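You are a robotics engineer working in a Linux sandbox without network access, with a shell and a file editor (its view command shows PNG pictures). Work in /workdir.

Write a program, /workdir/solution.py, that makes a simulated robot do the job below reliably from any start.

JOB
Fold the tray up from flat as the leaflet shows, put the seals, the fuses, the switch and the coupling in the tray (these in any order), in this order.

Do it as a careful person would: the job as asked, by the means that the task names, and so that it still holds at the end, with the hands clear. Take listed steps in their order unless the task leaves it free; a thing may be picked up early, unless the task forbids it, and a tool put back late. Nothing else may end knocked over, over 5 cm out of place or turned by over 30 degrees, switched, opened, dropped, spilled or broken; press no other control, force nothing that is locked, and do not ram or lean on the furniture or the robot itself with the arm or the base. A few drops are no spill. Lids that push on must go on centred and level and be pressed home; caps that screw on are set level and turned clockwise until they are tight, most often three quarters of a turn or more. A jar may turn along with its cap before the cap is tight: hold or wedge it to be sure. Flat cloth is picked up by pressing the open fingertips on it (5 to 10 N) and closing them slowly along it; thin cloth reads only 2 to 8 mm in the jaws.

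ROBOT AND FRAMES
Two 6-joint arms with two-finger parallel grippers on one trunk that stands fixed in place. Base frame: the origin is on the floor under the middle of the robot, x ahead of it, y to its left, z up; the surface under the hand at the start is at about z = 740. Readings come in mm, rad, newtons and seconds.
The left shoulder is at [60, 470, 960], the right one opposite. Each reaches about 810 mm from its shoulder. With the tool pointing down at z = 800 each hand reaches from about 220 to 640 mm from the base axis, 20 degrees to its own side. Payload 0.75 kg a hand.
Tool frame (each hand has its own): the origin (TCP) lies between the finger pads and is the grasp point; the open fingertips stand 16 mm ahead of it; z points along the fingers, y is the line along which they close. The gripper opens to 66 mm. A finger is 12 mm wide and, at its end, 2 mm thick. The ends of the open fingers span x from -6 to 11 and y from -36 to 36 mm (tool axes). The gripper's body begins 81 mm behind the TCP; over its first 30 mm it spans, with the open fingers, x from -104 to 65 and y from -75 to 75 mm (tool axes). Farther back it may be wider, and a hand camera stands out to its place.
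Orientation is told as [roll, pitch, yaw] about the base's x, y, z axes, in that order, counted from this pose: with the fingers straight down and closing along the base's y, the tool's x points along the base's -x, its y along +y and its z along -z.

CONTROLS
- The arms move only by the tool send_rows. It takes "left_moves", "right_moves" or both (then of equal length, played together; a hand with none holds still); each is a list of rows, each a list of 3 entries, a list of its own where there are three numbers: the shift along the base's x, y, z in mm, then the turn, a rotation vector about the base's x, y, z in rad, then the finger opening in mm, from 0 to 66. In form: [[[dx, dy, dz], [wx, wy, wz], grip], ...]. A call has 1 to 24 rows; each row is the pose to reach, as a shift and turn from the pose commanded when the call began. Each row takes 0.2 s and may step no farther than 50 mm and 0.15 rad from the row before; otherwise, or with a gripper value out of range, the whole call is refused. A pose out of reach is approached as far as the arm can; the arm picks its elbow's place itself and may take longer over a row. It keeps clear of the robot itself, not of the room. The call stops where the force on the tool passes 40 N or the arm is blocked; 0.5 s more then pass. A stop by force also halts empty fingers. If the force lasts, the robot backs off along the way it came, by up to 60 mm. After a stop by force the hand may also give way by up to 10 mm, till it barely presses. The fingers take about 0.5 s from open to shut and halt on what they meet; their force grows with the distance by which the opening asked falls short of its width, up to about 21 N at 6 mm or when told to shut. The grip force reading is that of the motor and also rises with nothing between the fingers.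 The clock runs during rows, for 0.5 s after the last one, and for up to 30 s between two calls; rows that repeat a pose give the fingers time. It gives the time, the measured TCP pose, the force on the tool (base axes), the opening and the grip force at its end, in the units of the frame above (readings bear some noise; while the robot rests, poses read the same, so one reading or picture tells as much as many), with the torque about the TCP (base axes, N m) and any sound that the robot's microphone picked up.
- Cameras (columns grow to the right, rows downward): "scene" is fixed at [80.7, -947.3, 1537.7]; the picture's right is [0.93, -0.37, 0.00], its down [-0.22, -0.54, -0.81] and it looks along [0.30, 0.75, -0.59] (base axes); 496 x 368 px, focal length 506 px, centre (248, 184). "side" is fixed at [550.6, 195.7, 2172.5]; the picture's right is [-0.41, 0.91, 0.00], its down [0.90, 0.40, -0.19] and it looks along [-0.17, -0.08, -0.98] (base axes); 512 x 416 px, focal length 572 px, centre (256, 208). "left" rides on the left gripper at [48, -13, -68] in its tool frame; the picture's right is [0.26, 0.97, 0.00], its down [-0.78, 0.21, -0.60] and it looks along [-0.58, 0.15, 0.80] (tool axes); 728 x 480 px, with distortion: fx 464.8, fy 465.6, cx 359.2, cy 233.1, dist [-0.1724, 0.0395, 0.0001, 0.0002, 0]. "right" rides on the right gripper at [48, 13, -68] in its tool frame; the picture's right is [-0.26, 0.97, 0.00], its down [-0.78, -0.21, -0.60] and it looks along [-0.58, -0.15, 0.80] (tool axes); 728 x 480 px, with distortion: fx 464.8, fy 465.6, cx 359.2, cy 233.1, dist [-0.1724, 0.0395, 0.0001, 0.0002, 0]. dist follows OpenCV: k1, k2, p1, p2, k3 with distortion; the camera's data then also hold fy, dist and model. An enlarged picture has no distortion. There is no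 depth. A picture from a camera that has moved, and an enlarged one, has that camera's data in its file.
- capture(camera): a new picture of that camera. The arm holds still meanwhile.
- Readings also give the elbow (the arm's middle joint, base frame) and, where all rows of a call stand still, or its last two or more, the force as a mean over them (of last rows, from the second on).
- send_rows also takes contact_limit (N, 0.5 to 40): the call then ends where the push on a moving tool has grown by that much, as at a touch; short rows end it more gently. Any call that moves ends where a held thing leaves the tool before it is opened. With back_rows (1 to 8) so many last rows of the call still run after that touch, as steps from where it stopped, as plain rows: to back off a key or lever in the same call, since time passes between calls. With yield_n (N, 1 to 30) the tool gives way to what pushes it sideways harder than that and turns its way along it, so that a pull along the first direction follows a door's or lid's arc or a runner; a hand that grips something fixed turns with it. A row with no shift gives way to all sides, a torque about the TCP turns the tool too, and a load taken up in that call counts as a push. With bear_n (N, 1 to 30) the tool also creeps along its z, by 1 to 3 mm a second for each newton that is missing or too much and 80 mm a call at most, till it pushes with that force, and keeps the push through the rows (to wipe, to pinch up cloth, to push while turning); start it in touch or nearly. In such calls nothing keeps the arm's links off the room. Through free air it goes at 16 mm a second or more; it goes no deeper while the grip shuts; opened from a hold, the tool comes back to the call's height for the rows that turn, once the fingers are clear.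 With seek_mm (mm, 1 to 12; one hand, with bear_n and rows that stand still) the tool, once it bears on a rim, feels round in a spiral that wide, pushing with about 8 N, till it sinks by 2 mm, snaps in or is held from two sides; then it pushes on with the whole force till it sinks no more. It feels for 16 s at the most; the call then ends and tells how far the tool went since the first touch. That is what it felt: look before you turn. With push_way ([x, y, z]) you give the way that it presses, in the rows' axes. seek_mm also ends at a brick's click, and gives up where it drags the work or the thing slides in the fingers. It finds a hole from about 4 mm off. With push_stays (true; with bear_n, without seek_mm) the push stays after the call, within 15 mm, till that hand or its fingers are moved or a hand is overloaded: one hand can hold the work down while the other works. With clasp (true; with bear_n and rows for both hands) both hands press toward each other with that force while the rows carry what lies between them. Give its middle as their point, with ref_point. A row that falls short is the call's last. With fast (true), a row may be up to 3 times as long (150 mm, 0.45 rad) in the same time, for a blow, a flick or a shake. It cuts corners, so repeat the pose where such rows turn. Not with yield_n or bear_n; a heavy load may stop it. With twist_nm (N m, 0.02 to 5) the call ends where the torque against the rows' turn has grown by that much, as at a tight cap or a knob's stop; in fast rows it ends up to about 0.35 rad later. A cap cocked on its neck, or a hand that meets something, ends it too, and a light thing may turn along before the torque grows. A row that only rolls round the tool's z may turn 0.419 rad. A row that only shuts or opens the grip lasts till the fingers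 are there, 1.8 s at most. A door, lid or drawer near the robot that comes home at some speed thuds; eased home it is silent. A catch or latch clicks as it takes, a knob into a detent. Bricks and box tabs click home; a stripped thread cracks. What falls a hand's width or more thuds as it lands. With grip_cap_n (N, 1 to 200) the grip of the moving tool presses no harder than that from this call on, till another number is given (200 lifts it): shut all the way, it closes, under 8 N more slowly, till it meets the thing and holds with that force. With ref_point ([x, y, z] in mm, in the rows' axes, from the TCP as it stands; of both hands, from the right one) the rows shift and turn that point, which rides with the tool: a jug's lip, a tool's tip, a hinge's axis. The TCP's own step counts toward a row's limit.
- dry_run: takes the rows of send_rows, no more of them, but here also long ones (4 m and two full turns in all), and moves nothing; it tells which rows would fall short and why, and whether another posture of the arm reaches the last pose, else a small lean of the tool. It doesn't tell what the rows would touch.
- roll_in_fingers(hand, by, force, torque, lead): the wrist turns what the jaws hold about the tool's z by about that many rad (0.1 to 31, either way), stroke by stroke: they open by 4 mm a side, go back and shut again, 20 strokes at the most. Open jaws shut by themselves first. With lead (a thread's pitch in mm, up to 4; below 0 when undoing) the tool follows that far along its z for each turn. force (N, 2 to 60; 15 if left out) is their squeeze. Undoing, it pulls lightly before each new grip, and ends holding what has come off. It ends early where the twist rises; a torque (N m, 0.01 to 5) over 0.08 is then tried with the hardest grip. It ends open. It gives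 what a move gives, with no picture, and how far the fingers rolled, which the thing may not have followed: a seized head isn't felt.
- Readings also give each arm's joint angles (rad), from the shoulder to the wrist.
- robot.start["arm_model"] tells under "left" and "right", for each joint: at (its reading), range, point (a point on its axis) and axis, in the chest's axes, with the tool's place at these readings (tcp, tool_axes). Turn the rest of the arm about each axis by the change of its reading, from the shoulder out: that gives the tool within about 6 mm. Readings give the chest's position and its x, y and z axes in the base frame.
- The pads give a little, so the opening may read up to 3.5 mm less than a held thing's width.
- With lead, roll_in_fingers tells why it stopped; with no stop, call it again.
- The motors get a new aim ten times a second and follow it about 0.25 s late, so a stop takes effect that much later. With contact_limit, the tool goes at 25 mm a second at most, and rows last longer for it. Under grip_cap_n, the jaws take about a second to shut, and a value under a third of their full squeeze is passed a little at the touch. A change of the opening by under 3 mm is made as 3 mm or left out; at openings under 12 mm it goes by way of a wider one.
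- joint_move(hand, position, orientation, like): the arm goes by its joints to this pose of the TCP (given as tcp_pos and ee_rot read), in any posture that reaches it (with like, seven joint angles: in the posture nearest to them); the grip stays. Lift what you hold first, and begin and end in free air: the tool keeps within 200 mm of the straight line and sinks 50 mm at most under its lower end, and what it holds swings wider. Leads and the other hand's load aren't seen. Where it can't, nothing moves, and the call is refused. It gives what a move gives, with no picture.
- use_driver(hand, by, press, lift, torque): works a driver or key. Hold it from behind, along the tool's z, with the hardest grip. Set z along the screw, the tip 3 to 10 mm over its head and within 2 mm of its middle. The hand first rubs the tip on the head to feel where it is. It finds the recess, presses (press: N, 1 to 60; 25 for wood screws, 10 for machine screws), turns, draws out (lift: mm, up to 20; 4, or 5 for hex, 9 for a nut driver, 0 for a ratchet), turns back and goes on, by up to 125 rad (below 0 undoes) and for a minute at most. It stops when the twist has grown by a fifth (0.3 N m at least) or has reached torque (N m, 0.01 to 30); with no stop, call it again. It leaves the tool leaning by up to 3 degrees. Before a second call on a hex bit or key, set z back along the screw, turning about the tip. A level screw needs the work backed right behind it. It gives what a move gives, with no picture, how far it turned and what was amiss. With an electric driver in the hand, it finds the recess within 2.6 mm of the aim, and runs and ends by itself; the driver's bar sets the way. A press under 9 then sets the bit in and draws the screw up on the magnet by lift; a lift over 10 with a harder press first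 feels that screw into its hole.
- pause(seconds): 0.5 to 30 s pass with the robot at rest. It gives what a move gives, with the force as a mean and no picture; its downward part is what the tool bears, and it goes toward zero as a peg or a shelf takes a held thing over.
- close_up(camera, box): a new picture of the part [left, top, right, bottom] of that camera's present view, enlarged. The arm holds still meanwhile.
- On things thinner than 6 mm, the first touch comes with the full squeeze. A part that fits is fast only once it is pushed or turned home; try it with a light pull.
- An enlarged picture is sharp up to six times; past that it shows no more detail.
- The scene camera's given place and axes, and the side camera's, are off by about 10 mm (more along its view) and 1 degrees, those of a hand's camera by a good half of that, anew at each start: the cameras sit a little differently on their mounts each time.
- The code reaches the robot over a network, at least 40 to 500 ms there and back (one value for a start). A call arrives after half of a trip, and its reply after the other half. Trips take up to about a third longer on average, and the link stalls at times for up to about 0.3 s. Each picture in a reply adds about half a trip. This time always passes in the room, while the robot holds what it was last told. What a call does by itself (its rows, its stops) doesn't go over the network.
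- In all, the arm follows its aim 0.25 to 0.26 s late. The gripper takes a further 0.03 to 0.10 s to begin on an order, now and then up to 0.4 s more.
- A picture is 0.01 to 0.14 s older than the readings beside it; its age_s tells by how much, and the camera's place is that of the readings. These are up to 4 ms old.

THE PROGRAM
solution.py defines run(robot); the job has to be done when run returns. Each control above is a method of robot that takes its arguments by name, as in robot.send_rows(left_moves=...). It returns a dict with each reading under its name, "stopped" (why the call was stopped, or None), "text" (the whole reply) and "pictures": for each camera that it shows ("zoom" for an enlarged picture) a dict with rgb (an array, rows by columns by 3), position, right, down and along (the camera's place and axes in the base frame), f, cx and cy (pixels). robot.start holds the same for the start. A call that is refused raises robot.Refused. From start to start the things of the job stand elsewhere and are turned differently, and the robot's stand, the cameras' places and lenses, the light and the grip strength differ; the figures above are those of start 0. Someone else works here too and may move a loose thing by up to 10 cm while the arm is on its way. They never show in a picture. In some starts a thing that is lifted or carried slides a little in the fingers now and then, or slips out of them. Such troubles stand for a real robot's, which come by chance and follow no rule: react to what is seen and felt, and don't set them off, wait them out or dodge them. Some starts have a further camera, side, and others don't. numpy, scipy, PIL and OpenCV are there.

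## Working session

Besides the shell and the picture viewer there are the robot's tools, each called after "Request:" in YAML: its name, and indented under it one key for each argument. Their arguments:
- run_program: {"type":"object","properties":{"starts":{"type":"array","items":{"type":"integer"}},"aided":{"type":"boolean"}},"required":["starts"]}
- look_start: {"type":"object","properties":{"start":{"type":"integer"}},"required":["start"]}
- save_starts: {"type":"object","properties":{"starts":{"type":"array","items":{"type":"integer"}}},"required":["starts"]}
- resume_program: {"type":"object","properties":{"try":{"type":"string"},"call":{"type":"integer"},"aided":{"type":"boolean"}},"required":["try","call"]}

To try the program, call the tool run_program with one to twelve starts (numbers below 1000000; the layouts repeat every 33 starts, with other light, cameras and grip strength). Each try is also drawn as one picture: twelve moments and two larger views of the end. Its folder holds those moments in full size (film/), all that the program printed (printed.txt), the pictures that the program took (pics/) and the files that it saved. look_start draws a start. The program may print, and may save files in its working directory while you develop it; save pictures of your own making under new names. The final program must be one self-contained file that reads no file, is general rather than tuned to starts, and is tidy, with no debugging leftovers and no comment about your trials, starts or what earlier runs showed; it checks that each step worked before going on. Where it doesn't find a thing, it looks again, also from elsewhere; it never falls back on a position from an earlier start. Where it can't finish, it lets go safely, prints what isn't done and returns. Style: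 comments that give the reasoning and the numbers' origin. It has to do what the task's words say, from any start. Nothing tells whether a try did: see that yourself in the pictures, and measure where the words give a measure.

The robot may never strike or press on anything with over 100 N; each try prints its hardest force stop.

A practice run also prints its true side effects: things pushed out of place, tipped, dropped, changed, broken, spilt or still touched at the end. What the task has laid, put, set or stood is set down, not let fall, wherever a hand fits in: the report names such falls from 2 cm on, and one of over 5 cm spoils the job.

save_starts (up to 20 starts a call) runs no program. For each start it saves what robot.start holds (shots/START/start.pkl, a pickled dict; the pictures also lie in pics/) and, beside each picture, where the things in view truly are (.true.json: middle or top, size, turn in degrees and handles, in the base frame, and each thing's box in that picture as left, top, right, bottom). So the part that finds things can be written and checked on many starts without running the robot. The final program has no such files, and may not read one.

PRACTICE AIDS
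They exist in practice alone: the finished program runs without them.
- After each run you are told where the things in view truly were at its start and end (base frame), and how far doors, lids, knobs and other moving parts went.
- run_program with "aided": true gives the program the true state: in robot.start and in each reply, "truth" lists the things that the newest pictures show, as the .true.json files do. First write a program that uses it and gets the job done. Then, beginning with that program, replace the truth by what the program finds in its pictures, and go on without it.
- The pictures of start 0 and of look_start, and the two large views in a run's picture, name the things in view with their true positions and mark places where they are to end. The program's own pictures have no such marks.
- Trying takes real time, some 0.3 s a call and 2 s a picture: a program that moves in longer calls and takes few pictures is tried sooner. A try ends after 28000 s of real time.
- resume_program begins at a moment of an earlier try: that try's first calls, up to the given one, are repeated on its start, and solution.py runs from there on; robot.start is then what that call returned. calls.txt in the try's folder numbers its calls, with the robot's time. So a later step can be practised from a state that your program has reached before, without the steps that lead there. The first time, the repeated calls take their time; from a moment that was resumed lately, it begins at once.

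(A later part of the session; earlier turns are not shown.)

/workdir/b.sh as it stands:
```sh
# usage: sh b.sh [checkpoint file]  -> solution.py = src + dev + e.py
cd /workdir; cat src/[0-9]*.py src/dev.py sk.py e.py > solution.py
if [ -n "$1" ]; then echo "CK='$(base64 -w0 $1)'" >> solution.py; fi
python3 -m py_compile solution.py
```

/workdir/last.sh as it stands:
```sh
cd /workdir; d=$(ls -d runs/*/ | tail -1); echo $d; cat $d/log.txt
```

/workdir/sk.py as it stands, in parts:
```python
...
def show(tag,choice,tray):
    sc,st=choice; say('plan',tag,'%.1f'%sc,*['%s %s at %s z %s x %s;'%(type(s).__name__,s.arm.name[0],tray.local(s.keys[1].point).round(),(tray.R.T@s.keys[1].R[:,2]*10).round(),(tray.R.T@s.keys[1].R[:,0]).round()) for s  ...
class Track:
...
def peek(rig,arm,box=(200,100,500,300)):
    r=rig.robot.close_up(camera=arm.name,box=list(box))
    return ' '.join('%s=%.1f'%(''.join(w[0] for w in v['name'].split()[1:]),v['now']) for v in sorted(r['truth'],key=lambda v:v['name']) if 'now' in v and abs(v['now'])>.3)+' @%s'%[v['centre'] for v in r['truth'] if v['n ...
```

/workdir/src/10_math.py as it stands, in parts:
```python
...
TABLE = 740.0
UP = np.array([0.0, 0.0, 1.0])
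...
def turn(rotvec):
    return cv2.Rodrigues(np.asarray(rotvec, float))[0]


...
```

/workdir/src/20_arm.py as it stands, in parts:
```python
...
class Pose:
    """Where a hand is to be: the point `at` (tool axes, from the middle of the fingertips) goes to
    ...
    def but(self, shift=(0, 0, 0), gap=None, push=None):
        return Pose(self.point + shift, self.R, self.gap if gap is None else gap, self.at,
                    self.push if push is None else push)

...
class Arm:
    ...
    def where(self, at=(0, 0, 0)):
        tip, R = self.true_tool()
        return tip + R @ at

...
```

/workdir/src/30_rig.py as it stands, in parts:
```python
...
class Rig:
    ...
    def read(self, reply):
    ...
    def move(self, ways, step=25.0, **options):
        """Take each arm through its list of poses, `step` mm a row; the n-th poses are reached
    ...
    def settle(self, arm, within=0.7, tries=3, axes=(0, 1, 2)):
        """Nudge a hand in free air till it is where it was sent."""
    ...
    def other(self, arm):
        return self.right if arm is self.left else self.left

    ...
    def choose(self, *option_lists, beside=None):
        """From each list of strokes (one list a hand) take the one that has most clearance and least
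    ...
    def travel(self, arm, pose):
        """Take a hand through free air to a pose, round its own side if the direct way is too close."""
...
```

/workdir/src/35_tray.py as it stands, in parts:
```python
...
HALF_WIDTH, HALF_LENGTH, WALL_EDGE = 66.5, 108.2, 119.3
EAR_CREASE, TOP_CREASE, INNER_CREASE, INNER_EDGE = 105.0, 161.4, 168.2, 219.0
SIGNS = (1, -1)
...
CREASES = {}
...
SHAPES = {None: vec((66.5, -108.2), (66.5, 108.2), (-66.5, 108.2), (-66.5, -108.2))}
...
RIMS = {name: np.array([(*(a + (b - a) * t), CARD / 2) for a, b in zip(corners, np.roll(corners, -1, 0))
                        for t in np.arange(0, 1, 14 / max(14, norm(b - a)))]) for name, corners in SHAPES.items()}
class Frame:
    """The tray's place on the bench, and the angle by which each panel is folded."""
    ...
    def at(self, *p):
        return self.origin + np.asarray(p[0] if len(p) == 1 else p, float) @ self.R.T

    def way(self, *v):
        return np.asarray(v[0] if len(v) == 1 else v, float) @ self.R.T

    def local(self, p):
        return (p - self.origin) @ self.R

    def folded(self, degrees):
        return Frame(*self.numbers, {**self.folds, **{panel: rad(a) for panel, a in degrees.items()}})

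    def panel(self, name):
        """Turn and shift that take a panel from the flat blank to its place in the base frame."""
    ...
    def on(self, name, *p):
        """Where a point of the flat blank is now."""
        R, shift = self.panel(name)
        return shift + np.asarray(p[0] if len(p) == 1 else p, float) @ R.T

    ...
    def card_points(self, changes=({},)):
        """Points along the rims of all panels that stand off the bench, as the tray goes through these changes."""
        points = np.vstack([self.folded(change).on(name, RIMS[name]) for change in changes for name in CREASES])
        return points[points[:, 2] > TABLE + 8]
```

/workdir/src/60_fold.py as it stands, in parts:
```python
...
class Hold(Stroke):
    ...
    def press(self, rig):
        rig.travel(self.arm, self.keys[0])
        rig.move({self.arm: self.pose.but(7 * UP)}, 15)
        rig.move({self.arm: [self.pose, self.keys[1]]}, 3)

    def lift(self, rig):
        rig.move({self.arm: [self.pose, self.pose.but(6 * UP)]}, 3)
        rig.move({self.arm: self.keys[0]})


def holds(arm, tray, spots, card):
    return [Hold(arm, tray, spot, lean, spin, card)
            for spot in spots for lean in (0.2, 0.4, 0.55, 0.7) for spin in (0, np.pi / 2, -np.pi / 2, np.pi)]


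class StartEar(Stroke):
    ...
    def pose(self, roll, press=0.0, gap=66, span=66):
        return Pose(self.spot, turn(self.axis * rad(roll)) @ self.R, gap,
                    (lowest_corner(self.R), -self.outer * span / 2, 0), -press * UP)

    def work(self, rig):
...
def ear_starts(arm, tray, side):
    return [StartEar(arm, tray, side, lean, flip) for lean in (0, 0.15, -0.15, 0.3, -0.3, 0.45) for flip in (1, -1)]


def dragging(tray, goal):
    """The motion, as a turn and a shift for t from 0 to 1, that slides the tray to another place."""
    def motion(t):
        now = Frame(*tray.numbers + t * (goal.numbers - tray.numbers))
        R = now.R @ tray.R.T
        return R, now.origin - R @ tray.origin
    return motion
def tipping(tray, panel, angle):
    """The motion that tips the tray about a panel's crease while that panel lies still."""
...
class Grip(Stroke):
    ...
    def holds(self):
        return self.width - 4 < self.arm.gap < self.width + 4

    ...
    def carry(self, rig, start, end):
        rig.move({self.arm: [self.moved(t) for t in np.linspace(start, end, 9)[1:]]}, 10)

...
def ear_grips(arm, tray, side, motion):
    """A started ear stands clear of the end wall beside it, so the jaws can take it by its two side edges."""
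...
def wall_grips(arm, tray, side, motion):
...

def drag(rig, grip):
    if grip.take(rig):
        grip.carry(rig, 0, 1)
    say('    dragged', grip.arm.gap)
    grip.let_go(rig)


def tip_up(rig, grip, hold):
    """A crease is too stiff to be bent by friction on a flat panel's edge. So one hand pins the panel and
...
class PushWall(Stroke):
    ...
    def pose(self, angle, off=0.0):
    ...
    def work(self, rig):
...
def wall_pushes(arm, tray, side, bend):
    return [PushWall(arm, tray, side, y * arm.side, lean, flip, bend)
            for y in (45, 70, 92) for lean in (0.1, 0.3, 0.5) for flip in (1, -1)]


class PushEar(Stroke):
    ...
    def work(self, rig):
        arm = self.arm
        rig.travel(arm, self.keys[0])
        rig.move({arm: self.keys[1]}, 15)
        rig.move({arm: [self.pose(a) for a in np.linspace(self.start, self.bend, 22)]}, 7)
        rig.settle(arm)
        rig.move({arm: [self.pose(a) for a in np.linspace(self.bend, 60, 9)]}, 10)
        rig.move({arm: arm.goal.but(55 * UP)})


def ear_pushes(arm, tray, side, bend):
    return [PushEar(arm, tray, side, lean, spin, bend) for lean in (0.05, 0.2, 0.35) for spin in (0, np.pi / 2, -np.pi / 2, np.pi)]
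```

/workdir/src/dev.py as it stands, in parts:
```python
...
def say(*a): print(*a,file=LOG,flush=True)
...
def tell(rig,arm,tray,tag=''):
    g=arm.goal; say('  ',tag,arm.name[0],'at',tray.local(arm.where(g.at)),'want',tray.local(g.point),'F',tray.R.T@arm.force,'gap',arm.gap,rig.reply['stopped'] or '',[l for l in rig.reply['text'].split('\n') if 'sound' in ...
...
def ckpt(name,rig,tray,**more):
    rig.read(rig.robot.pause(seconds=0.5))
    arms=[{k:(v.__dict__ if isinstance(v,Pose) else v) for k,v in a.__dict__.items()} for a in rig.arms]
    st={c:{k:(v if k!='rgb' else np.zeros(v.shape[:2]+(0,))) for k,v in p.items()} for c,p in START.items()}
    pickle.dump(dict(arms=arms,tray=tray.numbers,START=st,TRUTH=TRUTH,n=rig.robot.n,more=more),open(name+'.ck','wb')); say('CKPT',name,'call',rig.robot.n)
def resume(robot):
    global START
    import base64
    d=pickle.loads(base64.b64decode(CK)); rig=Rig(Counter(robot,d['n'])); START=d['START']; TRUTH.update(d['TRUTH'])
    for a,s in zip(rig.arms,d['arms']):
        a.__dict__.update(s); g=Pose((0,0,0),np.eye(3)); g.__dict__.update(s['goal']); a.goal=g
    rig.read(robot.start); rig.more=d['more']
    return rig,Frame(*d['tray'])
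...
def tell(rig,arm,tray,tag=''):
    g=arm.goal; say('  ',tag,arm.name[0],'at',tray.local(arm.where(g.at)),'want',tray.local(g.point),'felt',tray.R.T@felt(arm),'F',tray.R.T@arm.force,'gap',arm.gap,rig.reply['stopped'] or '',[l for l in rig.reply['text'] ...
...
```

Request:
resume_program:
  try: "020_start1"
  call: 25
  aided: true

```text
start 1: the program ran to its end; ended at 146 s after 54 calls; force stops 0; side effects: none; picture: runs/038_start1/film.png
truly, at the start (base frame, mm): tray middle [364.0, 57.0, 741.0], turned -104.0 degrees; seals middle [418.0, 363.0, 751.0], turned 13.0 degrees; tray inside top [368.0, 56.0, 743.0], turned -104.0 degrees; fuses middle [250.0, -288.0, 750.0], turned 38.0 degrees; switch middle [518.0, 319.0, 752.0], turned -18.0 degrees; coupling middle [505.0, -98.0, 755.0], turned 72.0 degrees; tray right outer wall middle [330.0, -74.0, 741.0], turned to 0.0 degrees (shut 90.0, open 0.0); tray right wall top middle [323.0, -103.0, 741.0], turned to 0.0 degrees (shut 90.0, open 0.0); tray right inner wall middle [316.0, -132.0, 741.0], turned to 0.0 degrees (shut 90.0, open 0.0); tray right back ear middle [420.0, -96.0, 741.0], turned to 0.0 degrees (shut 90.0, open 0.0); tray right front ear middle [242.0, -51.0, 741.0], turned to 0.0 degrees (shut 90.0, open 0.0); tray back wall middle [454.0, 34.0, 741.0], turned to 0.0 degrees (shut 90.0, open 0.0); tray left front ear middle [308.0, 210.0, 741.0], turned to 0.0 degrees (shut 90.0, open 0.0); tray front wall middle [273.0, 80.0, 741.0], turned to 0.0 degrees (shut 90.0, open 0.0); tray left wall top middle [404.0, 216.0, 741.0], turned to 0.0 degrees (shut 90.0, open 0.0); tray left outer wall middle [397.0, 187.0, 741.0], turned to 0.0 degrees (shut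 90.0, open 0.0)
truly, at the end (base frame, mm): tray middle [386.0, 79.0, 742.0], turned -88.0 degrees; seals middle [418.0, 363.0, 751.0], turned 13.0 degrees; tray inside top [390.0, 79.0, 743.0], turned -88.0 degrees; fuses middle [250.0, -288.0, 750.0], turned 38.0 degrees; switch middle [518.0, 319.0, 752.0], turned -18.0 degrees; coupling middle [507.0, -98.0, 755.0], turned 74.0 degrees; tray left inner wall middle [380.0, 273.0, 743.0], turned to -0.0 degrees (shut 90.0, open 0.0); tray left front ear middle [290.0, 210.0, 747.0], turned to 11.6 degrees (shut 90.0, open 0.0); tray left wall top middle [381.0, 244.0, 742.0], turned to 0.1 degrees (shut 90.0, open 0.0); tray left outer wall middle [382.0, 214.0, 742.0], turned to 0.7 degrees (shut 90.0, open 0.0); tray left back ear middle [472.0, 216.0, 751.0], turned to 1.2 degrees (shut 90.0, open 0.0); tray right inner wall middle [392.0, -115.0, 743.0], turned to 0.1 degrees (shut 90.0, open 0.0); tray front wall middle [293.0, 76.0, 742.0], turned to -0.0 degrees (shut 90.0, open 0.0); tray right wall top middle [391.0, -86.0, 742.0], turned to 0.2 degrees (shut 90.0, open 0.0); tray right front ear middle [298.0, -58.0, 742.0], turned to 0.6 degrees (shut 90.0, open 0.0); tray right outer wall middle [390.0, -56.0, 742.0], turned to 0.9 degrees (shut 90.0, open 0.0)
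truly, parts that move: tray right outer wall turns from 90 (shut) to 0 (open) degrees: 0 at the start, 0 to 2.9 on the way, 0.9 at the end; tray right wall top turns from 90 (shut) to 0 (open) degrees: 0 at the start, 0 to 0.2 on the way, 0.2 at the end; tray right inner wall turns from 90 (shut) to 0 (open) degrees: 0 at the start, 0 to 0.1 on the way, 0.1 at the end; tray right back ear turns from 90 (shut) to 0 (open) degrees: 0 at the start, 0 to 0.7 on the way, 0.7 at the end; tray right front ear turns from 90 (shut) to 0 (open) degrees: 0 at the start, 0 to 0.6 on the way, 0.6 at the end; tray back wall turns from 90 (shut) to 0 (open) degrees: 0 at the start, 0 to 45.2 on the way, 19.5 at the end; tray left front ear turns from 90 (shut) to 0 (open) degrees: 0 at the start, 0 to 33.5 on the way, 11.6 at the end; tray front wall turns from 90 (shut) to 0 (open) degrees: 0 at the start, -1 to 2.8 on the way, -0 at the end
```

```bash
cd /workdir; sh last.sh
```

```text
runs/038_start1/
   ## start t43 [364.0, 57.0, 741.0] -104.0 0 
plan ear 20.0 StartEar l at [-88. 105.   3.] z [ -0.  -0. -10.] x [-1.  0.  0.];
   ## ear t69 [363.0, 55.0, 742.0] -105.0 0 lfe=11.3
plan drag 20.0 Grip l at [-92. 130.   4.] z [  0.   0. -10.] x [-0.  1.  0.];
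    dragged 45.1
   ## dragged t94 [385.0, 79.0, 742.0] -88.0 0 lbe=1.2 lfe=10.4 rfe=0.6 row=0.5
[395.6  80.7   1.9]
CKPT dragged call 55
plan tip -6.3 Grip l at [-92. 130.   4.] z [  0.   0. -10.] x [0. 1. 0.]; Hold r at [ 88. -50.   3.] z [ 0.  6. -8.] x [ 0. -1. -1.];
    took 45.6
    tipped 45.4 bw=45.2 fw=2.7 lfe=13.1 low=1.5 rbe=0.7 row=2.3 @[[407.0, 78.0, 789.0]]
   ## tipped t145 [386.0, 79.0, 742.0] -88.0 0 lbe=1.2 lfe=11.6 low=0.7 rfe=0.6 row=0.9
CKPT tipped call 79
```

```bash
cd /workdir; ls runs/038_start1/ runs/038_start1/film; sed -n 40,58p runs/038_start1/calls.txt | cut -c1-260
```

```text
runs/038_start1/:
calls.txt
dragged.ck
film
film.png
log.txt
pics
printed.txt
solution.py
tipped.ck

runs/038_start1/film:
00_39s.png
01_45s.png
02_59s.png
03_66s.png
04_73s.png
05_89s.png
06_95s.png
07_108s.png
08_114s.png
09_123s.png
10_140s.png
11_146s.png
40 65.5 s send_rows
41 66.8 s send_rows
42 69.0 s send_rows
43 69.2 s close_up
44 73.3 s send_rows
45 74.5 s send_rows
46 75.4 s send_rows
47 77.2 s send_rows
48 84.2 s send_rows
49 85.3 s send_rows
50 87.7 s send_rows
51 89.2 s send_rows
52 91.0 s send_rows
53 93.6 s send_rows
54 93.8 s close_up
55 95.2 s pause
56 98.7 s send_rows
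57 99.9 s send_rows
58 100.8 s send_rows
```

View /workdir/runs/038_start1/film.png

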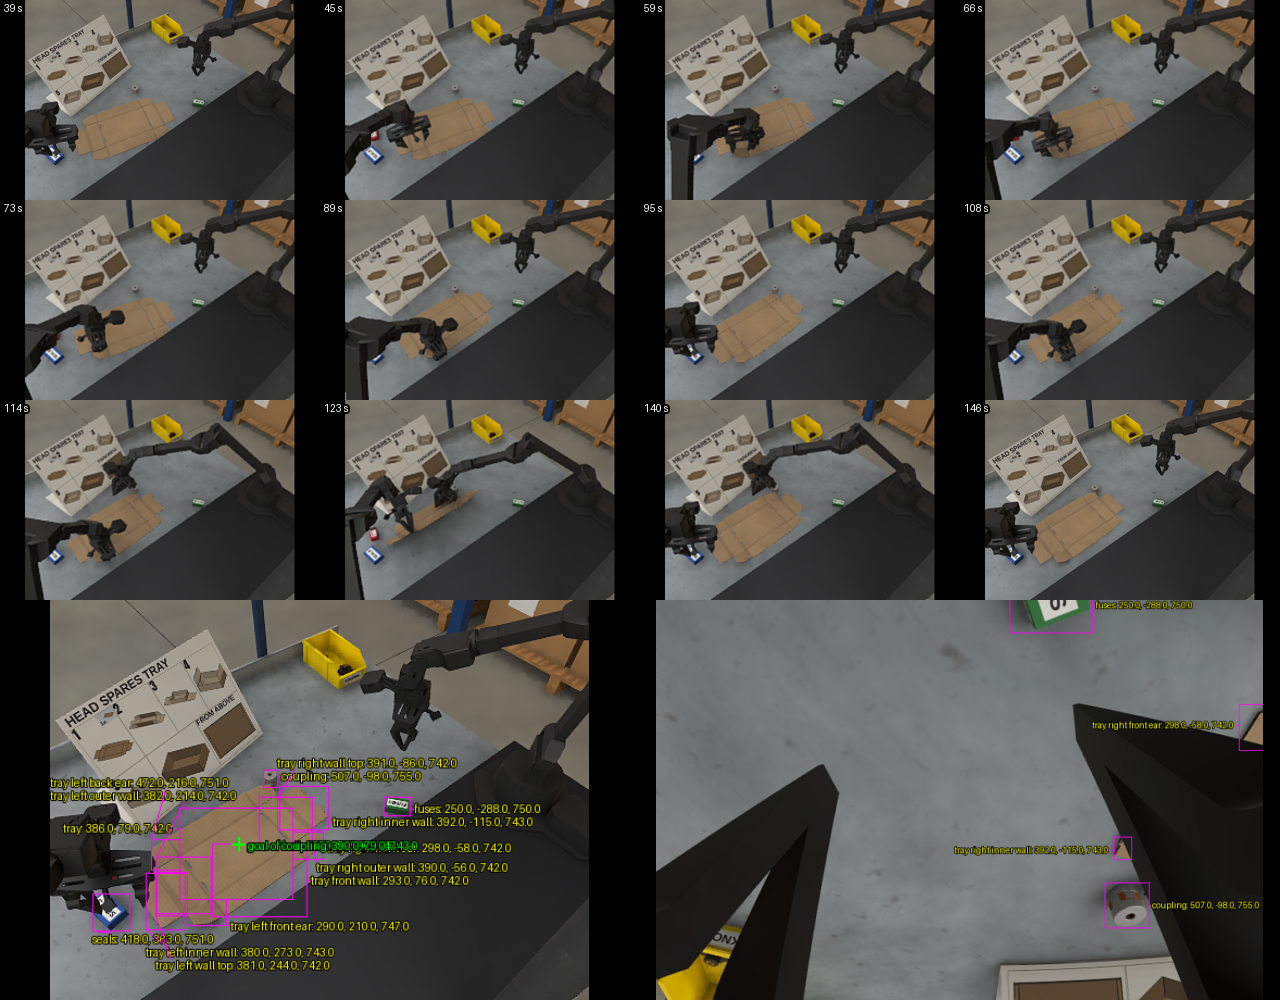

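```bash
cd /workdir
python3 - <<'E'
s=open('src/60_fold.py').read()
s=s.replace('''        now = Frame(*tray.numbers + t * (goal.numbers - tray.numbers))
        R = now.R @ tray.R.T
        return R, now.origin - R @ tray.origin''','''        now = Frame(*tray.numbers + np.clip(1.5 * t - 0.25, 0, 1) * (goal.numbers - tray.numbers))
        R = now.R @ tray.R.T
        return R, now.origin - R @ tray.origin + min(14, 84 * t, 2 + 84 * (1 - t)) * UP''')
s=s.replace("np.linspace(start, end, 9)[1:]]}, 10)","np.linspace(start, end, 13)[1:]]}, 10)")
s=s.replace("    say('    dragged', grip.arm.gap)\n","    say('    dragged', grip.arm.gap, grip.arm.where(grip.pose.at) - grip.arm.goal.point)\n")
s=s.replace('''def drag(rig, grip):''','''def tipped_points(tray, panel, motion):
    """Points on the rims of all that rises while this panel is pinned."""
    def rises(name):
        return name is None or name != panel and rises(CREASES[name][0])
    rims = np.vstack([tray.on(name, RIMS[name]) for name in SHAPES if rises(name)])
    points = np.vstack([rims @ R.T + shift for R, shift in map(motion, (0, 0.5, 1))])
    return points[points[:, 2] > TABLE + 8]


def drag(rig, grip):''')
open('src/60_fold.py','w').write(s)
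E
cat > e.py <<'E'
def run(robot):
    rig,tray=resume(robot); L,R=rig.arms; now=Track(rig,tray); tray=now('start'); M='MOCK' in globals()
    def both(f): return max((rig.choose(*f(a,rig.other(a))) for a in rig.arms),key=lambda c:c[0])
    def push(tray,side):
        w,h=show('push',both(lambda a,b:(wall_pushes(a,tray,side,160),holds(b,tray,[(-12*side,y*b.side) for y in(10,30,50)],tray.card_points([{('wall',side):a} for a in(90,125,160)])))),tray)
        h.press(rig); w.work(rig); h.lift(rig); return now('wall').folded({('wall',side):88})
    s,=show('ear',rig.choose(ear_starts(L,tray,-1)),tray); s.work(rig); tray=now('ear')
    goal=Frame(378,25,0)
    g,=show('drag',rig.choose(ear_grips(L,tray,-1,dragging(tray,goal))),tray); drag(rig,g); tray=now('dragged')
    if M: tray=goal
    say(tray.numbers*(1,1,57.3))
    m=tipping(tray,('wall',1),52)
    g,h=show('tip',rig.choose(ear_grips(L,tray,-1,m),holds(R,tray,[(88,y) for y in(10,-20,-50)],tipped_points(tray,('wall',1),m))),tray); tip_up(rig,g,h); tray=now('tipped').folded({('wall',1):22})
    ckpt('tipped',rig,tray,off=now.off)
    tray=push(tray,1)
    ckpt('wall1',rig,tray,off=now.off)
    m=tipping(tray,('wall',-1),52)
    g,h=show('tip',both(lambda a,b:(wall_grips(a,tray,1,m),holds(b,tray,[(-88,y*b.side) for y in(20,50,80)],tipped_points(tray,('wall',-1),m)))),tray); tip_up(rig,g,h); tray=now('tipped').folded({('wall',1):88,('wall',-1):22})
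    tray=push(tray,-1)
    ckpt('walls',rig,tray,off=now.off)
E
sh b.sh runs/020_start1/cal.ck && python3 mock.py 1 && cat /tmp/mk/log.txt
```

```text
mock ok: calls 97 t 176
   ## start t2 [364.0, 57.0, 741.0] -104.0 0 
plan ear 20.0 StartEar l at [-88. 105.   3.] z [ -0.  -0. -10.] x [-1.  0.  0.];
   ## ear t28 [364.0, 57.0, 741.0] -104.0 0 
plan drag 20.0 Grip l at [-92. 130.   4.] z [  0.   0. -10.] x [0. 1. 0.];
    dragged 58 [ 0.  -0.5  0.4]
   ## dragged t45 [364.0, 57.0, 741.0] -104.0 0 
[378.  25.   0.]
plan tip 8.2 Grip l at [-92. 132.   4.] z [  0.  -1. -10.] x [ 0. -1.  0.]; Hold r at [ 88. -20.   3.] z [ 0.  5. -9.] x [ 0. -1. -1.];
   ## tipped t70 [364.0, 57.0, 741.0] -104.0 0 
CKPT tipped call 68
plan push 4.1 PushWall l at [116.  92.  20.] z [-2. -3. -9.] x [ 0. -1.  0.]; Hold r at [-12. -10.   3.] z [  0.   2. -10.] x [ 1. -0. -0.];
   in  @[] l at [107.4  83.2  66.1] want [104.3  92.   38.4] felt [ 0.2 -0.5 -2.9] F [0. 0. 0.] gap 50.0  
   up l at [32.5 87.9 36.5] want [31.1 92.  23.7] felt [ 0.1 -0.5 -3.1] F [0. 0. 0.] gap 50.0  
    reached 171.1883124329042  @[]
   ## wall t113 [364.0, 57.0, 741.0] -104.0 0 
CKPT wall1 call 87
plan tip 0.7 Grip r at [ 68. -80.  45.] z [ 0.  5. -9.] x [-0. -1. -0.]; Hold l at [-88.  20.   3.] z [-0. -6. -8.] x [-0.  1. -1.];
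   ## tipped t135 [364.0, 57.0, 741.0] -104.0 0 
plan push 4.4 PushWall l at [-116.   70.   20.] z [  2.  -1. -10.] x [-0. -1.  0.]; Hold r at [ 12. -10.   3.] z [-0.  5. -9.] x [-1. -0. -0.];
   in  @[] l at [-89.2  63.9  61.2] want [-104.3   70.    38.4] felt [  1.3  -1.2 -11.3] F [0. 0. 0.] gap 50.0  
   up l at [-24.5  69.3  25.4] want [-31.1  70.   23.7] felt [  1.   -0.8 -10.6] F [0. 0. 0.] gap 50.0  
    reached 161.10020067485644  @[]
   ## wall t176 [364.0, 57.0, 741.0] -104.0 0 
CKPT walls call 121
```

Request:
resume_program:
  try: "020_start1"
  call: 25
  aided: true

```text
start 1: the program ran to its end; ended at 295 s after 124 calls; force stops 0; side effects: none; picture: runs/039_start1/film.png
truly, at the start (base frame, mm): tray middle [364.0, 57.0, 741.0], turned -104.0 degrees; seals middle [418.0, 363.0, 751.0], turned 13.0 degrees; tray inside top [368.0, 56.0, 743.0], turned -104.0 degrees; fuses middle [250.0, -288.0, 750.0], turned 38.0 degrees; switch middle [518.0, 319.0, 752.0], turned -18.0 degrees; coupling middle [505.0, -98.0, 755.0], turned 72.0 degrees; tray right outer wall middle [330.0, -74.0, 741.0], turned to 0.0 degrees (shut 90.0, open 0.0); tray right wall top middle [323.0, -103.0, 741.0], turned to 0.0 degrees (shut 90.0, open 0.0); tray right inner wall middle [316.0, -132.0, 741.0], turned to 0.0 degrees (shut 90.0, open 0.0); tray right back ear middle [420.0, -96.0, 741.0], turned to 0.0 degrees (shut 90.0, open 0.0); tray right front ear middle [242.0, -51.0, 741.0], turned to 0.0 degrees (shut 90.0, open 0.0); tray back wall middle [454.0, 34.0, 741.0], turned to 0.0 degrees (shut 90.0, open 0.0); tray left front ear middle [308.0, 210.0, 741.0], turned to 0.0 degrees (shut 90.0, open 0.0); tray front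 wall middle [273.0, 80.0, 741.0], turned to 0.0 degrees (shut 90.0, open 0.0); tray left wall top middle [404.0, 216.0, 741.0], turned to 0.0 degrees (shut 90.0, open 0.0); tray left outer wall middle [397.0, 187.0, 741.0], turned to 0.0 degrees (shut 90.0, open 0.0)
truly, at the end (base frame, mm): tray middle [373.0, 20.0, 741.0], turned -90.0 degrees; seals middle [418.0, 363.0, 751.0], turned 13.0 degrees; tray inside top [377.0, 20.0, 743.0], turned -90.0 degrees; fuses middle [250.0, -288.0, 750.0], turned 38.0 degrees; switch middle [518.0, 319.0, 752.0], turned -18.0 degrees; coupling middle [505.0, -98.0, 755.0], turned 72.0 degrees; tray left inner wall middle [374.0, 214.0, 742.0], turned to -0.0 degrees (shut 90.0, open 0.0); tray left front ear middle [288.0, 149.0, 766.0], turned to -36.9 degrees (shut 90.0, open 0.0); tray left wall top middle [374.0, 185.0, 742.0], turned to 0.6 degrees (shut 90.0, open 0.0); tray right inner wall middle [372.0, -174.0, 742.0], turned to -0.0 degrees (shut 90.0, open 0.0); tray left outer wall middle [374.0, 155.0, 742.0], turned to 0.0 degrees (shut 90.0, open 0.0); tray right wall top middle [372.0, -145.0, 742.0], turned to 0.0 degrees (shut 90.0, open 0.0); tray right front ear middle [287.0, -108.0, 766.0], turned to -36.9 degrees (shut 90.0, open 0.0); tray left back ear middle [458.0, 148.0, 767.0], turned to -35.7 degrees (shut 90.0, open 0.0); tray right outer wall middle [372.0, -115.0, 742.0], turned to 0.2 degrees (shut 90.0, open 0.0); tray right back ear middle [457.0, -110.0, 767.0], turned to -35.8 degrees (shut 90.0, open 0.0)
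truly, parts that move: tray right outer wall turns from 90 (shut) to 0 (open) degrees: 0 at the start, 0 to 3 on the way, 0.2 at the end; tray right wall top turns from 90 (shut) to 0 (open) degrees: 0 at the start, 0 to 0 on the way, 0 at the end; tray right inner wall turns from 90 (shut) to 0 (open) degrees: 0 at the start, 0 to 0 on the way, -0 at the end; tray right back ear turns from 90 (shut) to 0 (open) degrees: 0 at the start, -73.4 to 1.1 on the way, -35.8 at the end; tray right front ear turns from 90 (shut) to 0 (open) degrees: 0 at the start, -75.9 to 0.1 on the way, -36.9 at the end; tray back wall turns from 90 (shut) to 0 (open) degrees: 0 at the start, 0 to 159.6 on the way, 89.4 at the end; tray left front ear turns from 90 (shut) to 0 (open) degrees: 0 at the start, -75.9 to 33.6 on the way, -36.9 at the end; tray front wall turns from 90 (shut) to 0 (open) degrees: 0 at the start, 0 to 160.4 on the way, 86.6 at the end
```

```bash
cd /workdir; sh last.sh
```

```text
runs/039_start1/
   ## start t43 [364.0, 57.0, 741.0] -104.0 0 
plan ear 20.0 StartEar l at [-88. 105.   3.] z [ -0.  -0. -10.] x [-1.  0.  0.];
   ## ear t66 [364.0, 55.0, 742.0] -104.0 0 lfe=12.0
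plan drag 20.0 Grip l at [-92. 130.   4.] z [  0.   0. -10.] x [0. 1. 0.];
    dragged 45.4 [0.2 0.2 0.6]
   ## dragged t90 [367.0, 22.0, 742.0] -91.0 0 lfe=13.2 rbe=1.1 row=0.7
[377.6  23.7  -1.1]
plan tip 8.2 Grip l at [-92. 132.   4.] z [  0.  -1. -10.] x [-0. -1.  0.]; Hold r at [ 88. -20.   3.] z [-0.  5. -9.] x [-0. -1. -1.];
    took 45.4
    tipped 45.4 bw=48.9 fw=3.3 lfe=22.6 low=2.2 row=2.8 @[[392.0, 22.0, 792.0]]
   ## tipped t142 [369.0, 21.0, 741.0] -91.0 0 lfe=13.7 low=1.0 row=0.8
CKPT tipped call 80
plan push 4.1 PushWall l at [116.  92.  20.] z [ -2.  -1. -10.] x [ 0. -1.  0.]; Hold r at [-12. -10.   3.] z [-0.  4. -9.] x [ 1. -0. -0.];
   in bw=40.0 low=1.0 row=0.8 @[[369.0, 21.0, 741.0]] l at [107.6  91.9  44.7] want [104.3  92.   38.4] felt [-5.9 -0.9 -1.6] F [ 25.2 -12.1  -3.6] gap 51.3  
   up l at [33.9 88.9 32.4] want [31.1 92.  23.7] felt [ -2.9  -0.4 -12.7] F [12.1 -6.4  6.4] gap 50.2  
    reached 159.33478171476398 bw=159.6 lbe=-73.4 lfe=13.7 rbe=-73.4 @[[368.0, 21.0, 741.0]]
   ## wall t198 [369.0, 21.0, 741.0] -91.0 0 lbe=-35.8 lfe=13.7 rbe=-35.8
CKPT wall1 call 104
plan tip 0.5 Grip l at [68. 80. 45.] z [  0.  -3. -10.] x [-0.  1. -0.]; Hold r at [-88. -20.   3.] z [-0.  5. -9.] x [-0.  1.  1.];
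    took 2.2
    tipped 2.1 bw=90.1 fw=51.3 lbe=-35.7 lfe=13.7 low=1.2 row=1.4 @[[347.0, 22.0, 794.0]]
   ## tipped t249 [372.0, 20.0, 741.0] -91.0 0 lbe=-35.7 lfe=13.7 low=0.9 rbe=-35.8 row=0.9
plan push -0.2 PushWall r at [-116.  -45.   20.] z [  2.   1. -10.] x [-0.  1.  0.]; Hold l at [12. 10.  3.] z [ 0. -6. -8.] x [-1.  0. -0.];
   in bw=89.4 fw=42.2 lbe=-35.7 lfe=13.7 low=0.9 rbe=-35.8 row=0.9 @[[372.0, 20.0, 741.0]] r at [-106.2  -42.2   41.6] want [-104.3  -45.    38.4] felt [ 4.9 -2.7  8.9] F [-6.4  1.  -6.8] gap 51.1  
   up r at [-35.9 -41.5  27.6] want [-31.1 -45.   23.7] felt [ 4.7 -0.4 -3.4] F [-13.6 -12.7  12.6] gap 50.9  
    reached 161.03315870717748 bw=89.4 fw=160.4 lbe=-35.7 lfe=-75.9 lwt=0.6 rbe=-35.8 rfe=-75.9 @[[373.0, 20.0, 741.0]]
   ## wall t293 [373.0, 20.0, 741.0] -90.0 0 lbe=-35.7 lfe=-36.9 lwt=0.6 rbe=-35.8 rfe=-36.9
CKPT walls call 149
```

```bash
cd /workdir
cat >> src/60_fold.py <<'E'


class RollEnd(Stroke):
    """The shut fingers scoop an end flap up and push its inner wall over the ears. The jaws open on the way, so
    that one finger backs the outer wall while the other takes the inner wall down, and close to click it home."""

    REACH, FORCE = 33.0, 3.0   # mm from the inner crease, and the N that it takes there
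    WIDE = 47.0                # the opening at which both fingers first touch

    def __init__(self, arm, tray, lean, tilt, flip):
        self.arm, self.tray, self.lean, self.tilt, self.flip = arm, tray, lean, tilt, flip
        self.keys = [self.entry().but(80 * UP), self.entry()] + [self.pose(a) for a in (10, 60, 100, 150, 210, 270)]
        self.cost = 20 * abs(tilt) + 20 * (0.75 - lean)

    def hand(self, lean):
        return turn(self.tray.way(0, self.tilt, 0)) @ self.tray.hand((0, -self.arm.side * np.sin(lean), -np.cos(lean)), (self.flip, 0, 0))

    def entry(self):
        return Pose(self.tray.at(0, (INNER_EDGE + 14) * self.arm.side, 8), self.hand(self.lean), 0, (4, 0, 0))

    def pose(self, slope):
        """The pose at which the inner wall has turned this far from flat: 270 degrees is home."""
        end = self.arm.side
        outer = min(0.88 * slope, 90)  # till it stands, the outer wall leaves the other two creases an eighth of the bend
        curl = slope - outer
        top = min(0.7 * curl, 90)
        tray = self.tray.folded({("outer", end): outer, ("top", end): top, ("inner", end): curl - top})
        point = tray.on(("inner", end), 0, (INNER_CREASE + self.REACH) * end, 0)
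        lean = np.interp(curl, (60, 120, 150), (self.lean, 0.17, 0))
        across = HALF_LENGTH + 1 - end * self.tray.local(point)[1]
        gap = across / np.cos(lean) if curl > 60 else np.interp(slope, (55, 85), (0, self.WIDE))
        R = self.hand(lean)
        push = tray.panel(("inner", end))[0][:, 2] * np.interp(slope, (15, 40, 95, 115), (0, 1, 1, self.FORCE))
        push[:2] *= np.interp(curl, (60, 90), (1, 0))
        return Pose(point, R, gap, (4, -np.sign(R[:, 1] @ self.tray.way(0, end, 0)) * gap / 2, 0), push)

    def work(self, rig):
        arm = self.arm
        rig.travel(arm, self.keys[0])
        rig.move({arm: [self.entry(), self.pose(5)]}, 12)
        for a, b in ((5, 100), (100, 150), (150, 180), (180, 210), (210, 240), (240, 260), (260, 270)):
            rig.move({arm: [self.pose(s) for s in np.arange(a + 5, b + 1, 5)]}, 9, grip_cap_n=200)
            tell(rig, arm, self.tray, f'{b} ' + peek(rig, arm, (0, 0, 728, 480)))
        rig.move({arm: [self.pose(270).but(gap=0)] * 4})
        tell(rig, arm, self.tray, 'shut ' + peek(rig, arm, (0, 0, 728, 480)))
        rig.move({arm: [self.pose(270).but(gap=30, push=(0, 0, 0))] * 3})
        rig.move({arm: arm.goal.but(70 * UP)}, 15)


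def end_rolls(arm, tray):
    return [RollEnd(arm, tray, lean, tilt, flip) for lean in (0.75, 0.6) for tilt in (0, -0.2, 0.2) for flip in (1, -1)]
E
python3 - <<'E'
s=open('src/60_fold.py').read()
s=s.replace("        rig.move({arm: [self.pose(270).but(gap=0)] * 4})","        home = Pose(self.pose(270).tip, self.hand(0))\n        rig.move({arm: [home] * 4})")
s=s.replace("[self.pose(270).but(gap=30, push=(0, 0, 0))] * 3","[home.but(gap=30)] * 3")
s=s.replace("        rig.settle(arm)\n        rig.move({arm: [self.pose(a) for a in np.linspace(self.bend, 60, 9)]}","        rig.settle(arm)\n        tell(rig, arm, self.tray, 'ear ' + peek(rig, arm, (0, 0, 728, 480)))\n        rig.move({arm: [self.pose(a) for a in np.linspace(self.bend, 60, 9)]}")
open('src/60_fold.py','w').write(s)
E
cat > e.py <<'E'
def run(robot):
    rig,tray=resume(robot); L,R=rig.arms; now=Track(rig,tray); now.off=rig.more['off']; M='MOCK' in globals()
    F={('wall',1):89,('wall',-1):87}; F.update({('ear',s,e):-36 for s in SIGNS for e in SIGNS}); t0=tray
    def get(tag): t=now(tag); return Frame(*(t0 if M else t).numbers).folded(F)
    tray=get('start')
    for a in rig.arms:
        b=rig.other(a); h=None
        for side in SIGNS:
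            if not h:
                w,h=show('ear',rig.choose(ear_pushes(a,tray,side,160),holds(b,tray,[(0,y*b.side) for y in(10,40)],tray.card_points())),tray); h.press(rig)
            else: w,=show('ear',rig.choose(ear_pushes(a,tray,side,160),beside=b),tray)
            w.work(rig); F['ear',side,a.side]=90
        h.lift(rig); tray=get('ears')
    ckpt('ears',rig,tray,off=now.off)
    m=tipping(tray,('outer',1),38)
    g,h=show('tip',max((rig.choose(wall_grips(R,tray,s,m),holds(L,tray,[(x,135) for x in(0,)],tipped_points(tray,('outer',1),m))) for s in SIGNS),key=lambda c:c[0]),tray); tip_up(rig,g,h); F['outer',1]=14; tray=get('tipped')
    ckpt('tipped',rig,tray,off=now.off)
    w,h=show('roll',rig.choose(end_rolls(L,tray),holds(R,tray,[(0,-y) for y in(10,40,60)],tray.card_points())),tray)
    h.press(rig); w.work(rig); h.lift(rig); tray=get('rolled')
    ckpt('end1',rig,tray,off=now.off)
E
sh b.sh runs/039_start1/walls.ck && python3 mock.py 1 && cat /tmp/mk/log.txt | grep -v '##' | cut -c1-200
```

```text
mock ok: calls 100 t 208
plan ear 10.2 PushEar l at [102. 107.  49.] z [  0.  -0. -10.] x [-1.  0. -0.]; Hold r at [ -0. -10.   3.] z [-0.  4. -9.] x [ 1. -0. -0.];
   ear  @[] l at [45.6 75.5 49.3] want [47.1 77.2 49.8] felt [-0.  -0.2 -8.5] F [0. 0. 0.] gap 58  
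plan ear 17.4 PushEar l at [-103.  107.   48.] z [  0.  -0. -10.] x [ 1.  0. -0.];
   ear  @[] l at [-48.   77.8  50. ] want [-48.8  77.2  50.5] felt [ 0.2 -0.3 -9.8] F [0. 0. 0.] gap 58  
plan ear 10.2 PushEar r at [ 102. -107.   49.] z [ -0.   0. -10.] x [-1. -0. -0.]; Hold l at [ 0. 10.  3.] z [ 0. -4. -9.] x [ 1.  0. -0.];
   ear  @[] r at [ 45.4 -75.5  49.3] want [ 47.1 -77.2  49.8] felt [-0.2  0.2 -7.5] F [0. 0. 0.] gap 58  
plan ear 17.4 PushEar r at [-103. -107.   48.] z [ -0.   0. -10.] x [ 1. -0. -0.];
   ear  @[] r at [-47.9 -77.8  50. ] want [-48.8 -77.2  50.5] felt [-0.1  0.2 -8.9] F [0. 0. 0.] gap 58  
CKPT ears call 209
plan tip -2.8 Grip r at [-69. -80.  45.] z [ 0.  5. -9.] x [-0.  1.  0.]; Hold l at [ -0. 135.   3.] z [-0. -6. -8.] x [-1.  0. -0.];
CKPT tipped call 219
plan roll 8.8 RollEnd l at [ -0. 233.   8.] z [-0. -7. -7.] x [-1.  0.  0.]; Hold r at [ -0. -10.   3.] z [-0.  5. -9.] x [-0.  1.  1.];
   100  @[] l at [  3.4 100.3  98.8] want [  0.  105.   94.2] felt [ 0.3 -0.5 -1.3] F [0. 0. 0.] gap 47.0  
   150  @[] l at [ 1.8 71.9 79. ] want [-0.  75.8 77.6] felt [ 0.3 -0.6 -1.4] F [0. 0. 0.] gap 47.0  
   180  @[] l at [ 0.4 67.  59.4] want [ 0.  69.1 59.3] felt [ 0.5 -0.9 -2.7] F [0. 0. 0.] gap 44.705912293202196  
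   210  @[] l at [ 0.9 69.8 41.1] want [ 0.  72.1 40.2] felt [ 0.3 -1.  -5.8] F [0. 0. 0.] gap 37.634091413259746  
   240  @[] l at [ 1.6 80.5 29.6] want [-0.  83.6 26.9] felt [-0.  -0.3 -9. ] F [0. 0. 0.] gap 25.59903810567667  
   260  @[] l at [ 7.2 89.2 44.4] want [ 0.  94.2 22.5] felt [ 0.2 -0.4 -9.2] F [0. 0. 0.] gap 15.007601492526987  
   270  @[] l at [ 7.4 94.6 44.1] want [ 0.  99.9 21.7] felt [ 0.1 -0.3 -9.3] F [0. 0. 0.] gap 9.299999999999997  
   shut  @[] l at [11.4 99.3 44.1] want [  4.  104.5  21.7] felt [ 0.2 -0.2 -9.5] F [0. 0. 0.] gap 58  
CKPT end1 call 248
```

Request:
resume_program:
  try: "039_start1"
  call: 149
  aided: true

```text
start 1: the program ran to its end; ended at 545 s after 113 calls; force stops 1, the hardest at 40 N; side effects: none; picture: runs/040_start1/film.png
truly, at the start (base frame, mm): tray middle [364.0, 57.0, 741.0], turned -104.0 degrees; seals middle [418.0, 363.0, 751.0], turned 13.0 degrees; tray inside top [368.0, 56.0, 743.0], turned -104.0 degrees; fuses middle [250.0, -288.0, 750.0], turned 38.0 degrees; switch middle [518.0, 319.0, 752.0], turned -18.0 degrees; coupling middle [505.0, -98.0, 755.0], turned 72.0 degrees; tray right outer wall middle [330.0, -74.0, 741.0], turned to 0.0 degrees (shut 90.0, open 0.0); tray right wall top middle [323.0, -103.0, 741.0], turned to 0.0 degrees (shut 90.0, open 0.0); tray right inner wall middle [316.0, -132.0, 741.0], turned to 0.0 degrees (shut 90.0, open 0.0); tray right back ear middle [420.0, -96.0, 741.0], turned to 0.0 degrees (shut 90.0, open 0.0); tray right front ear middle [242.0, -51.0, 741.0], turned to 0.0 degrees (shut 90.0, open 0.0); tray back wall middle [454.0, 34.0, 741.0], turned to 0.0 degrees (shut 90.0, open 0.0); tray left front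 ear middle [308.0, 210.0, 741.0], turned to 0.0 degrees (shut 90.0, open 0.0); tray front wall middle [273.0, 80.0, 741.0], turned to 0.0 degrees (shut 90.0, open 0.0); tray left wall top middle [404.0, 216.0, 741.0], turned to 0.0 degrees (shut 90.0, open 0.0); tray left outer wall middle [397.0, 187.0, 741.0], turned to 0.0 degrees (shut 90.0, open 0.0)
truly, at the end (base frame, mm): tray middle [347.0, -11.0, 742.0], turned -86.0 degrees; seals middle [418.0, 363.0, 751.0], turned 13.0 degrees; tray inside top [351.0, -11.0, 743.0], turned -86.0 degrees; fuses middle [250.0, -288.0, 750.0], turned 38.0 degrees; switch middle [518.0, 319.0, 752.0], turned -18.0 degrees; coupling middle [505.0, -98.0, 755.0], turned 72.0 degrees; tray left inner wall middle [335.0, 183.0, 742.0], turned to -0.0 degrees (shut 90.0, open 0.0); tray right inner wall middle [359.0, -205.0, 742.0], turned to -0.0 degrees (shut 90.0, open 0.0); tray left wall top middle [337.0, 153.0, 742.0], turned to 0.9 degrees (shut 90.0, open 0.0); tray right front ear middle [269.0, -145.0, 766.0], turned to -36.8 degrees (shut 90.0, open 0.0); tray right wall top middle [357.0, -176.0, 742.0], turned to 0.0 degrees (shut 90.0, open 0.0); tray left front ear middle [253.0, 112.0, 766.0], turned to -36.8 degrees (shut 90.0, open 0.0); tray left back ear middle [403.0, 127.0, 767.0], turned to 4.5 degrees (shut 90.0, open 0.0); tray right outer wall middle [355.0, -146.0, 741.0], turned to -0.0 degrees (shut 90.0, open 0.0); tray left outer wall middle [338.0, 124.0, 742.0], turned to -0.0 degrees (shut 90.0, open 0.0); tray right back ear middle [439.0, -135.0, 767.0], turned to -35.7 degrees (shut 90.0, open 0.0)
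truly, parts that move: tray right outer wall turns from 90 (shut) to 0 (open) degrees: 0 at the start, 0 to 3 on the way, -0 at the end; tray right wall top turns from 90 (shut) to 0 (open) degrees: 0 at the start, 0 to 0 on the way, 0 at the end; tray right inner wall turns from 90 (shut) to 0 (open) degrees: 0 at the start, 0 to 0 on the way, -0 at the end; tray right back ear turns from 90 (shut) to 0 (open) degrees: 0 at the start, -73.4 to 1.1 on the way, -35.7 at the end; tray right front ear turns from 90 (shut) to 0 (open) degrees: 0 at the start, -75.9 to 0.1 on the way, -36.8 at the end; tray back wall turns from 90 (shut) to 0 (open) degrees: 0 at the start, 0 to 159.6 on the way, 89.9 at the end; tray left front ear turns from 90 (shut) to 0 (open) degrees: 0 at the start, -75.9 to 33.6 on the way, -36.8 at the end; tray front wall turns from 90 (shut) to 0 (open) degrees: 0 at the start, 0 to 160.4 on the way, 86.2 at the end
```

```bash
cd /workdir; sh last.sh
```

```text
runs/040_start1/
   ## start t295 [373.0, 20.0, 741.0] -90.0 0 lbe=-35.7 lfe=-36.9 lwt=0.6 rbe=-35.8 rfe=-36.9
plan ear 10.2 PushEar l at [102. 107.  49.] z [  0.  -0. -10.] x [-1.  0. -0.]; Hold r at [ -0. -10.   3.] z [-0.  4. -9.] x [ 1. -0. -0.];
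   !! STOP call 158 send_rows stopped in row 1 (left hand): the force on the tool passed its limit at 40 N (the readings are from after the stop); the commanded pose is now the measured one
   ear bw=96.1 fw=86.5 lbe=6.6 lwt=1.0 rbe=-35.7 rfe=-36.9 @[[373.0, 15.0, 741.0]] l at [ 75.8 107.2  40.4] want [ 75.8 107.2  40.4] felt [ 0.1 -0.  -9. ] F [11.9 -8.9 -1.4] gap 0.1 stopped in row 1 (left hand): the force on the tool passed its limit at 40 N (the readings are from after the stop); the commanded pose is now the measured one 
plan ear 17.4 PushEar l at [-103.  107.   48.] z [  0.  -0. -10.] x [ 1.  0. -0.];
   ear bw=89.9 fw=86.2 lbe=4.6 lfe=-36.8 lwt=0.9 rbe=-35.7 rfe=-36.8 @[[347.0, -11.0, 741.0]] l at [-47.9  77.6  52.3] want [-48.8  77.2  50.5] felt [ 20.4 -27.4 -66.3] F [ 1.9 -2.4  4.8] gap 0.0  
   ## ears t369 [347.0, -11.0, 741.0] -86.0 0 lbe=4.6 lfe=-36.8 lwt=0.9 rbe=-35.7 rfe=-36.8
plan ear 10.2 PushEar r at [ 102. -107.   49.] z [  0.   0. -10.] x [-1. -0. -0.]; Hold l at [-0. 10.  3.] z [-0. -4. -9.] x [ 1.  0. -0.];
   ear bw=89.9 fw=86.2 lbe=4.6 lfe=-36.8 rbe=-35.7 rfe=-36.8 @[[347.0, -11.0, 741.0]] r at [ 39.  -95.8  38.5] want [ 47.1 -77.2  49.8] felt [  89.9   89.8 -246. ] F [13.  12.3 -5.2] gap 0.0  
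plan ear 17.4 PushEar r at [-103. -107.   48.] z [  0.   0. -10.] x [ 1. -0. -0.];
   ear bw=89.9 fw=86.2 lbe=4.5 lfe=-36.8 lwt=0.9 rbe=-35.7 rfe=-36.8 @[[347.0, -11.0, 741.0]] r at [-40.7 -64.9  92.4] want [-48.8 -77.2  50.5] felt [ 11.9  17.6 -66.4] F [ 6.1  7.2 -6.2] gap 0.0  
   ## ears t438 [347.0, -11.0, 741.0] -86.0 0 lbe=4.5 lfe=-36.8 lwt=0.9 rbe=-35.7 rfe=-36.8
CKPT ears call 207
plan tip -0.8 Grip r at [-69. -80.  45.] z [  0.   3. -10.] x [-0. -1. -0.]; Hold l at [  0. 135.   3.] z [-0. -6. -8.] x [-1.  0. -0.];
    took 0.0
   !! call 222 right hand out of reach, approached as far as the arm can: row 24 (row 24: joint 5 at its end (1 is at the shoulder); short by 6.0 mm and 0.017 rad)
    tipped 0.0 bw=89.9 fw=86.2 lbe=4.5 lfe=-36.8 lwt=0.9 rbe=-35.7 rfe=-36.8 @[[347.0, -11.0, 742.0]]
   ## tipped t489 [347.0, -11.0, 742.0] -86.0 0 lbe=4.5 lfe=-36.8 lwt=0.9 rbe=-35.7 rfe=-36.8
CKPT tipped call 233
plan roll 8.8 RollEnd l at [  0. 233.   8.] z [-0. -7. -7.] x [-1. -0.  0.]; Hold r at [  0. -10.   3.] z [-0.  5. -9.] x [-0.  1.  1.];
   100 bw=89.9 fw=86.2 lbe=4.5 lfe=-36.8 lwt=0.9 rbe=-35.7 rfe=-36.8 @[[347.0, -11.0, 742.0]] l at [  0.4 103.1 107.5] want [  0.  105.   94.2] felt [-2.4  3.1  5.2] F [-7.   7.1  3.9] gap 46.9  
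   150 bw=89.9 fw=86.2 lbe=4.5 lfe=-36.8 lwt=0.9 rbe=-35.7 rfe=-36.8 @[[347.0, -11.0, 742.0]] l at [-0.5 73.8 88.4] want [ 0.  75.8 77.6] felt [-3.7  6.8  5.6] F [-5.9  7.2  5.4] gap 46.9  
   180 bw=89.9 fw=86.2 lbe=4.5 lfe=-36.8 lwt=0.9 rbe=-35.7 rfe=-36.8 @[[347.0, -11.0, 742.0]] l at [ 1.3 69.4 68.5] want [ 0.  69.1 59.3] felt [-4.7  4.8 15. ] F [-7.5  9.3  2.3] gap 43.9  
   210 bw=89.9 fw=86.2 lbe=4.5 lfe=-36.8 lwt=0.9 rbe=-35.7 rfe=-36.8 @[[347.0, -11.0, 742.0]] l at [ 0.7 72.8 49.9] want [ 0.  72.1 40.2] felt [-0.5 -1.8 -0.8] F [-7.2 11.7  2.8] gap 37.9  
   240 bw=89.9 fw=86.2 lbe=4.5 lfe=-36.8 lwt=0.9 rbe=-35.7 rfe=-36.8 @[[347.0, -11.0, 742.0]] l at [ 1.1 82.5 38.1] want [-0.  83.6 26.9] felt [-0.9 -0.9 -1.9] F [-7.8 12.8  1.5] gap 24.9  
   260 bw=89.9 fw=86.2 lbe=4.5 lfe=-36.8 lwt=0.9 rbe=-35.7 rfe=-36.8 @[[347.0, -11.0, 742.0]] l at [ 2.2 91.2 34. ] want [-0.  94.2 22.5] felt [ 2.3 -4.3 -8.7] F [  9.4 -14.5  -5.8] gap 14.8  
   270 bw=89.9 fw=86.2 lbe=4.5 lfe=-36.8 lwt=0.9 rbe=-35.7 rfe=-36.8 @[[347.0, -11.0, 742.0]] l at [ 3.6 97.4 35.6] want [ 0.  99.9 21.7] felt [ 2.2 -4.7 -9.7] F [ 4.9 -8.7 -5.8] gap 9.9  
   shut bw=89.9 fw=86.2 lbe=4.5 lfe=-36.8 lwt=0.9 rbe=-35.7 rfe=-36.8 @[[347.0, -11.0, 742.0]] l at [  7.6 102.1  36. ] want [  4.  104.6  21.7] felt [  2.3  -4.4 -11.1] F [ 5.8 -8.6 -5.5] gap 0.0  
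   ## rolled t543 [347.0, -11.0, 742.0] -86.0 0 lbe=4.5 lfe=-36.8 lwt=0.9 rbe=-35.7 rfe=-36.8
CKPT end1 call 262
```

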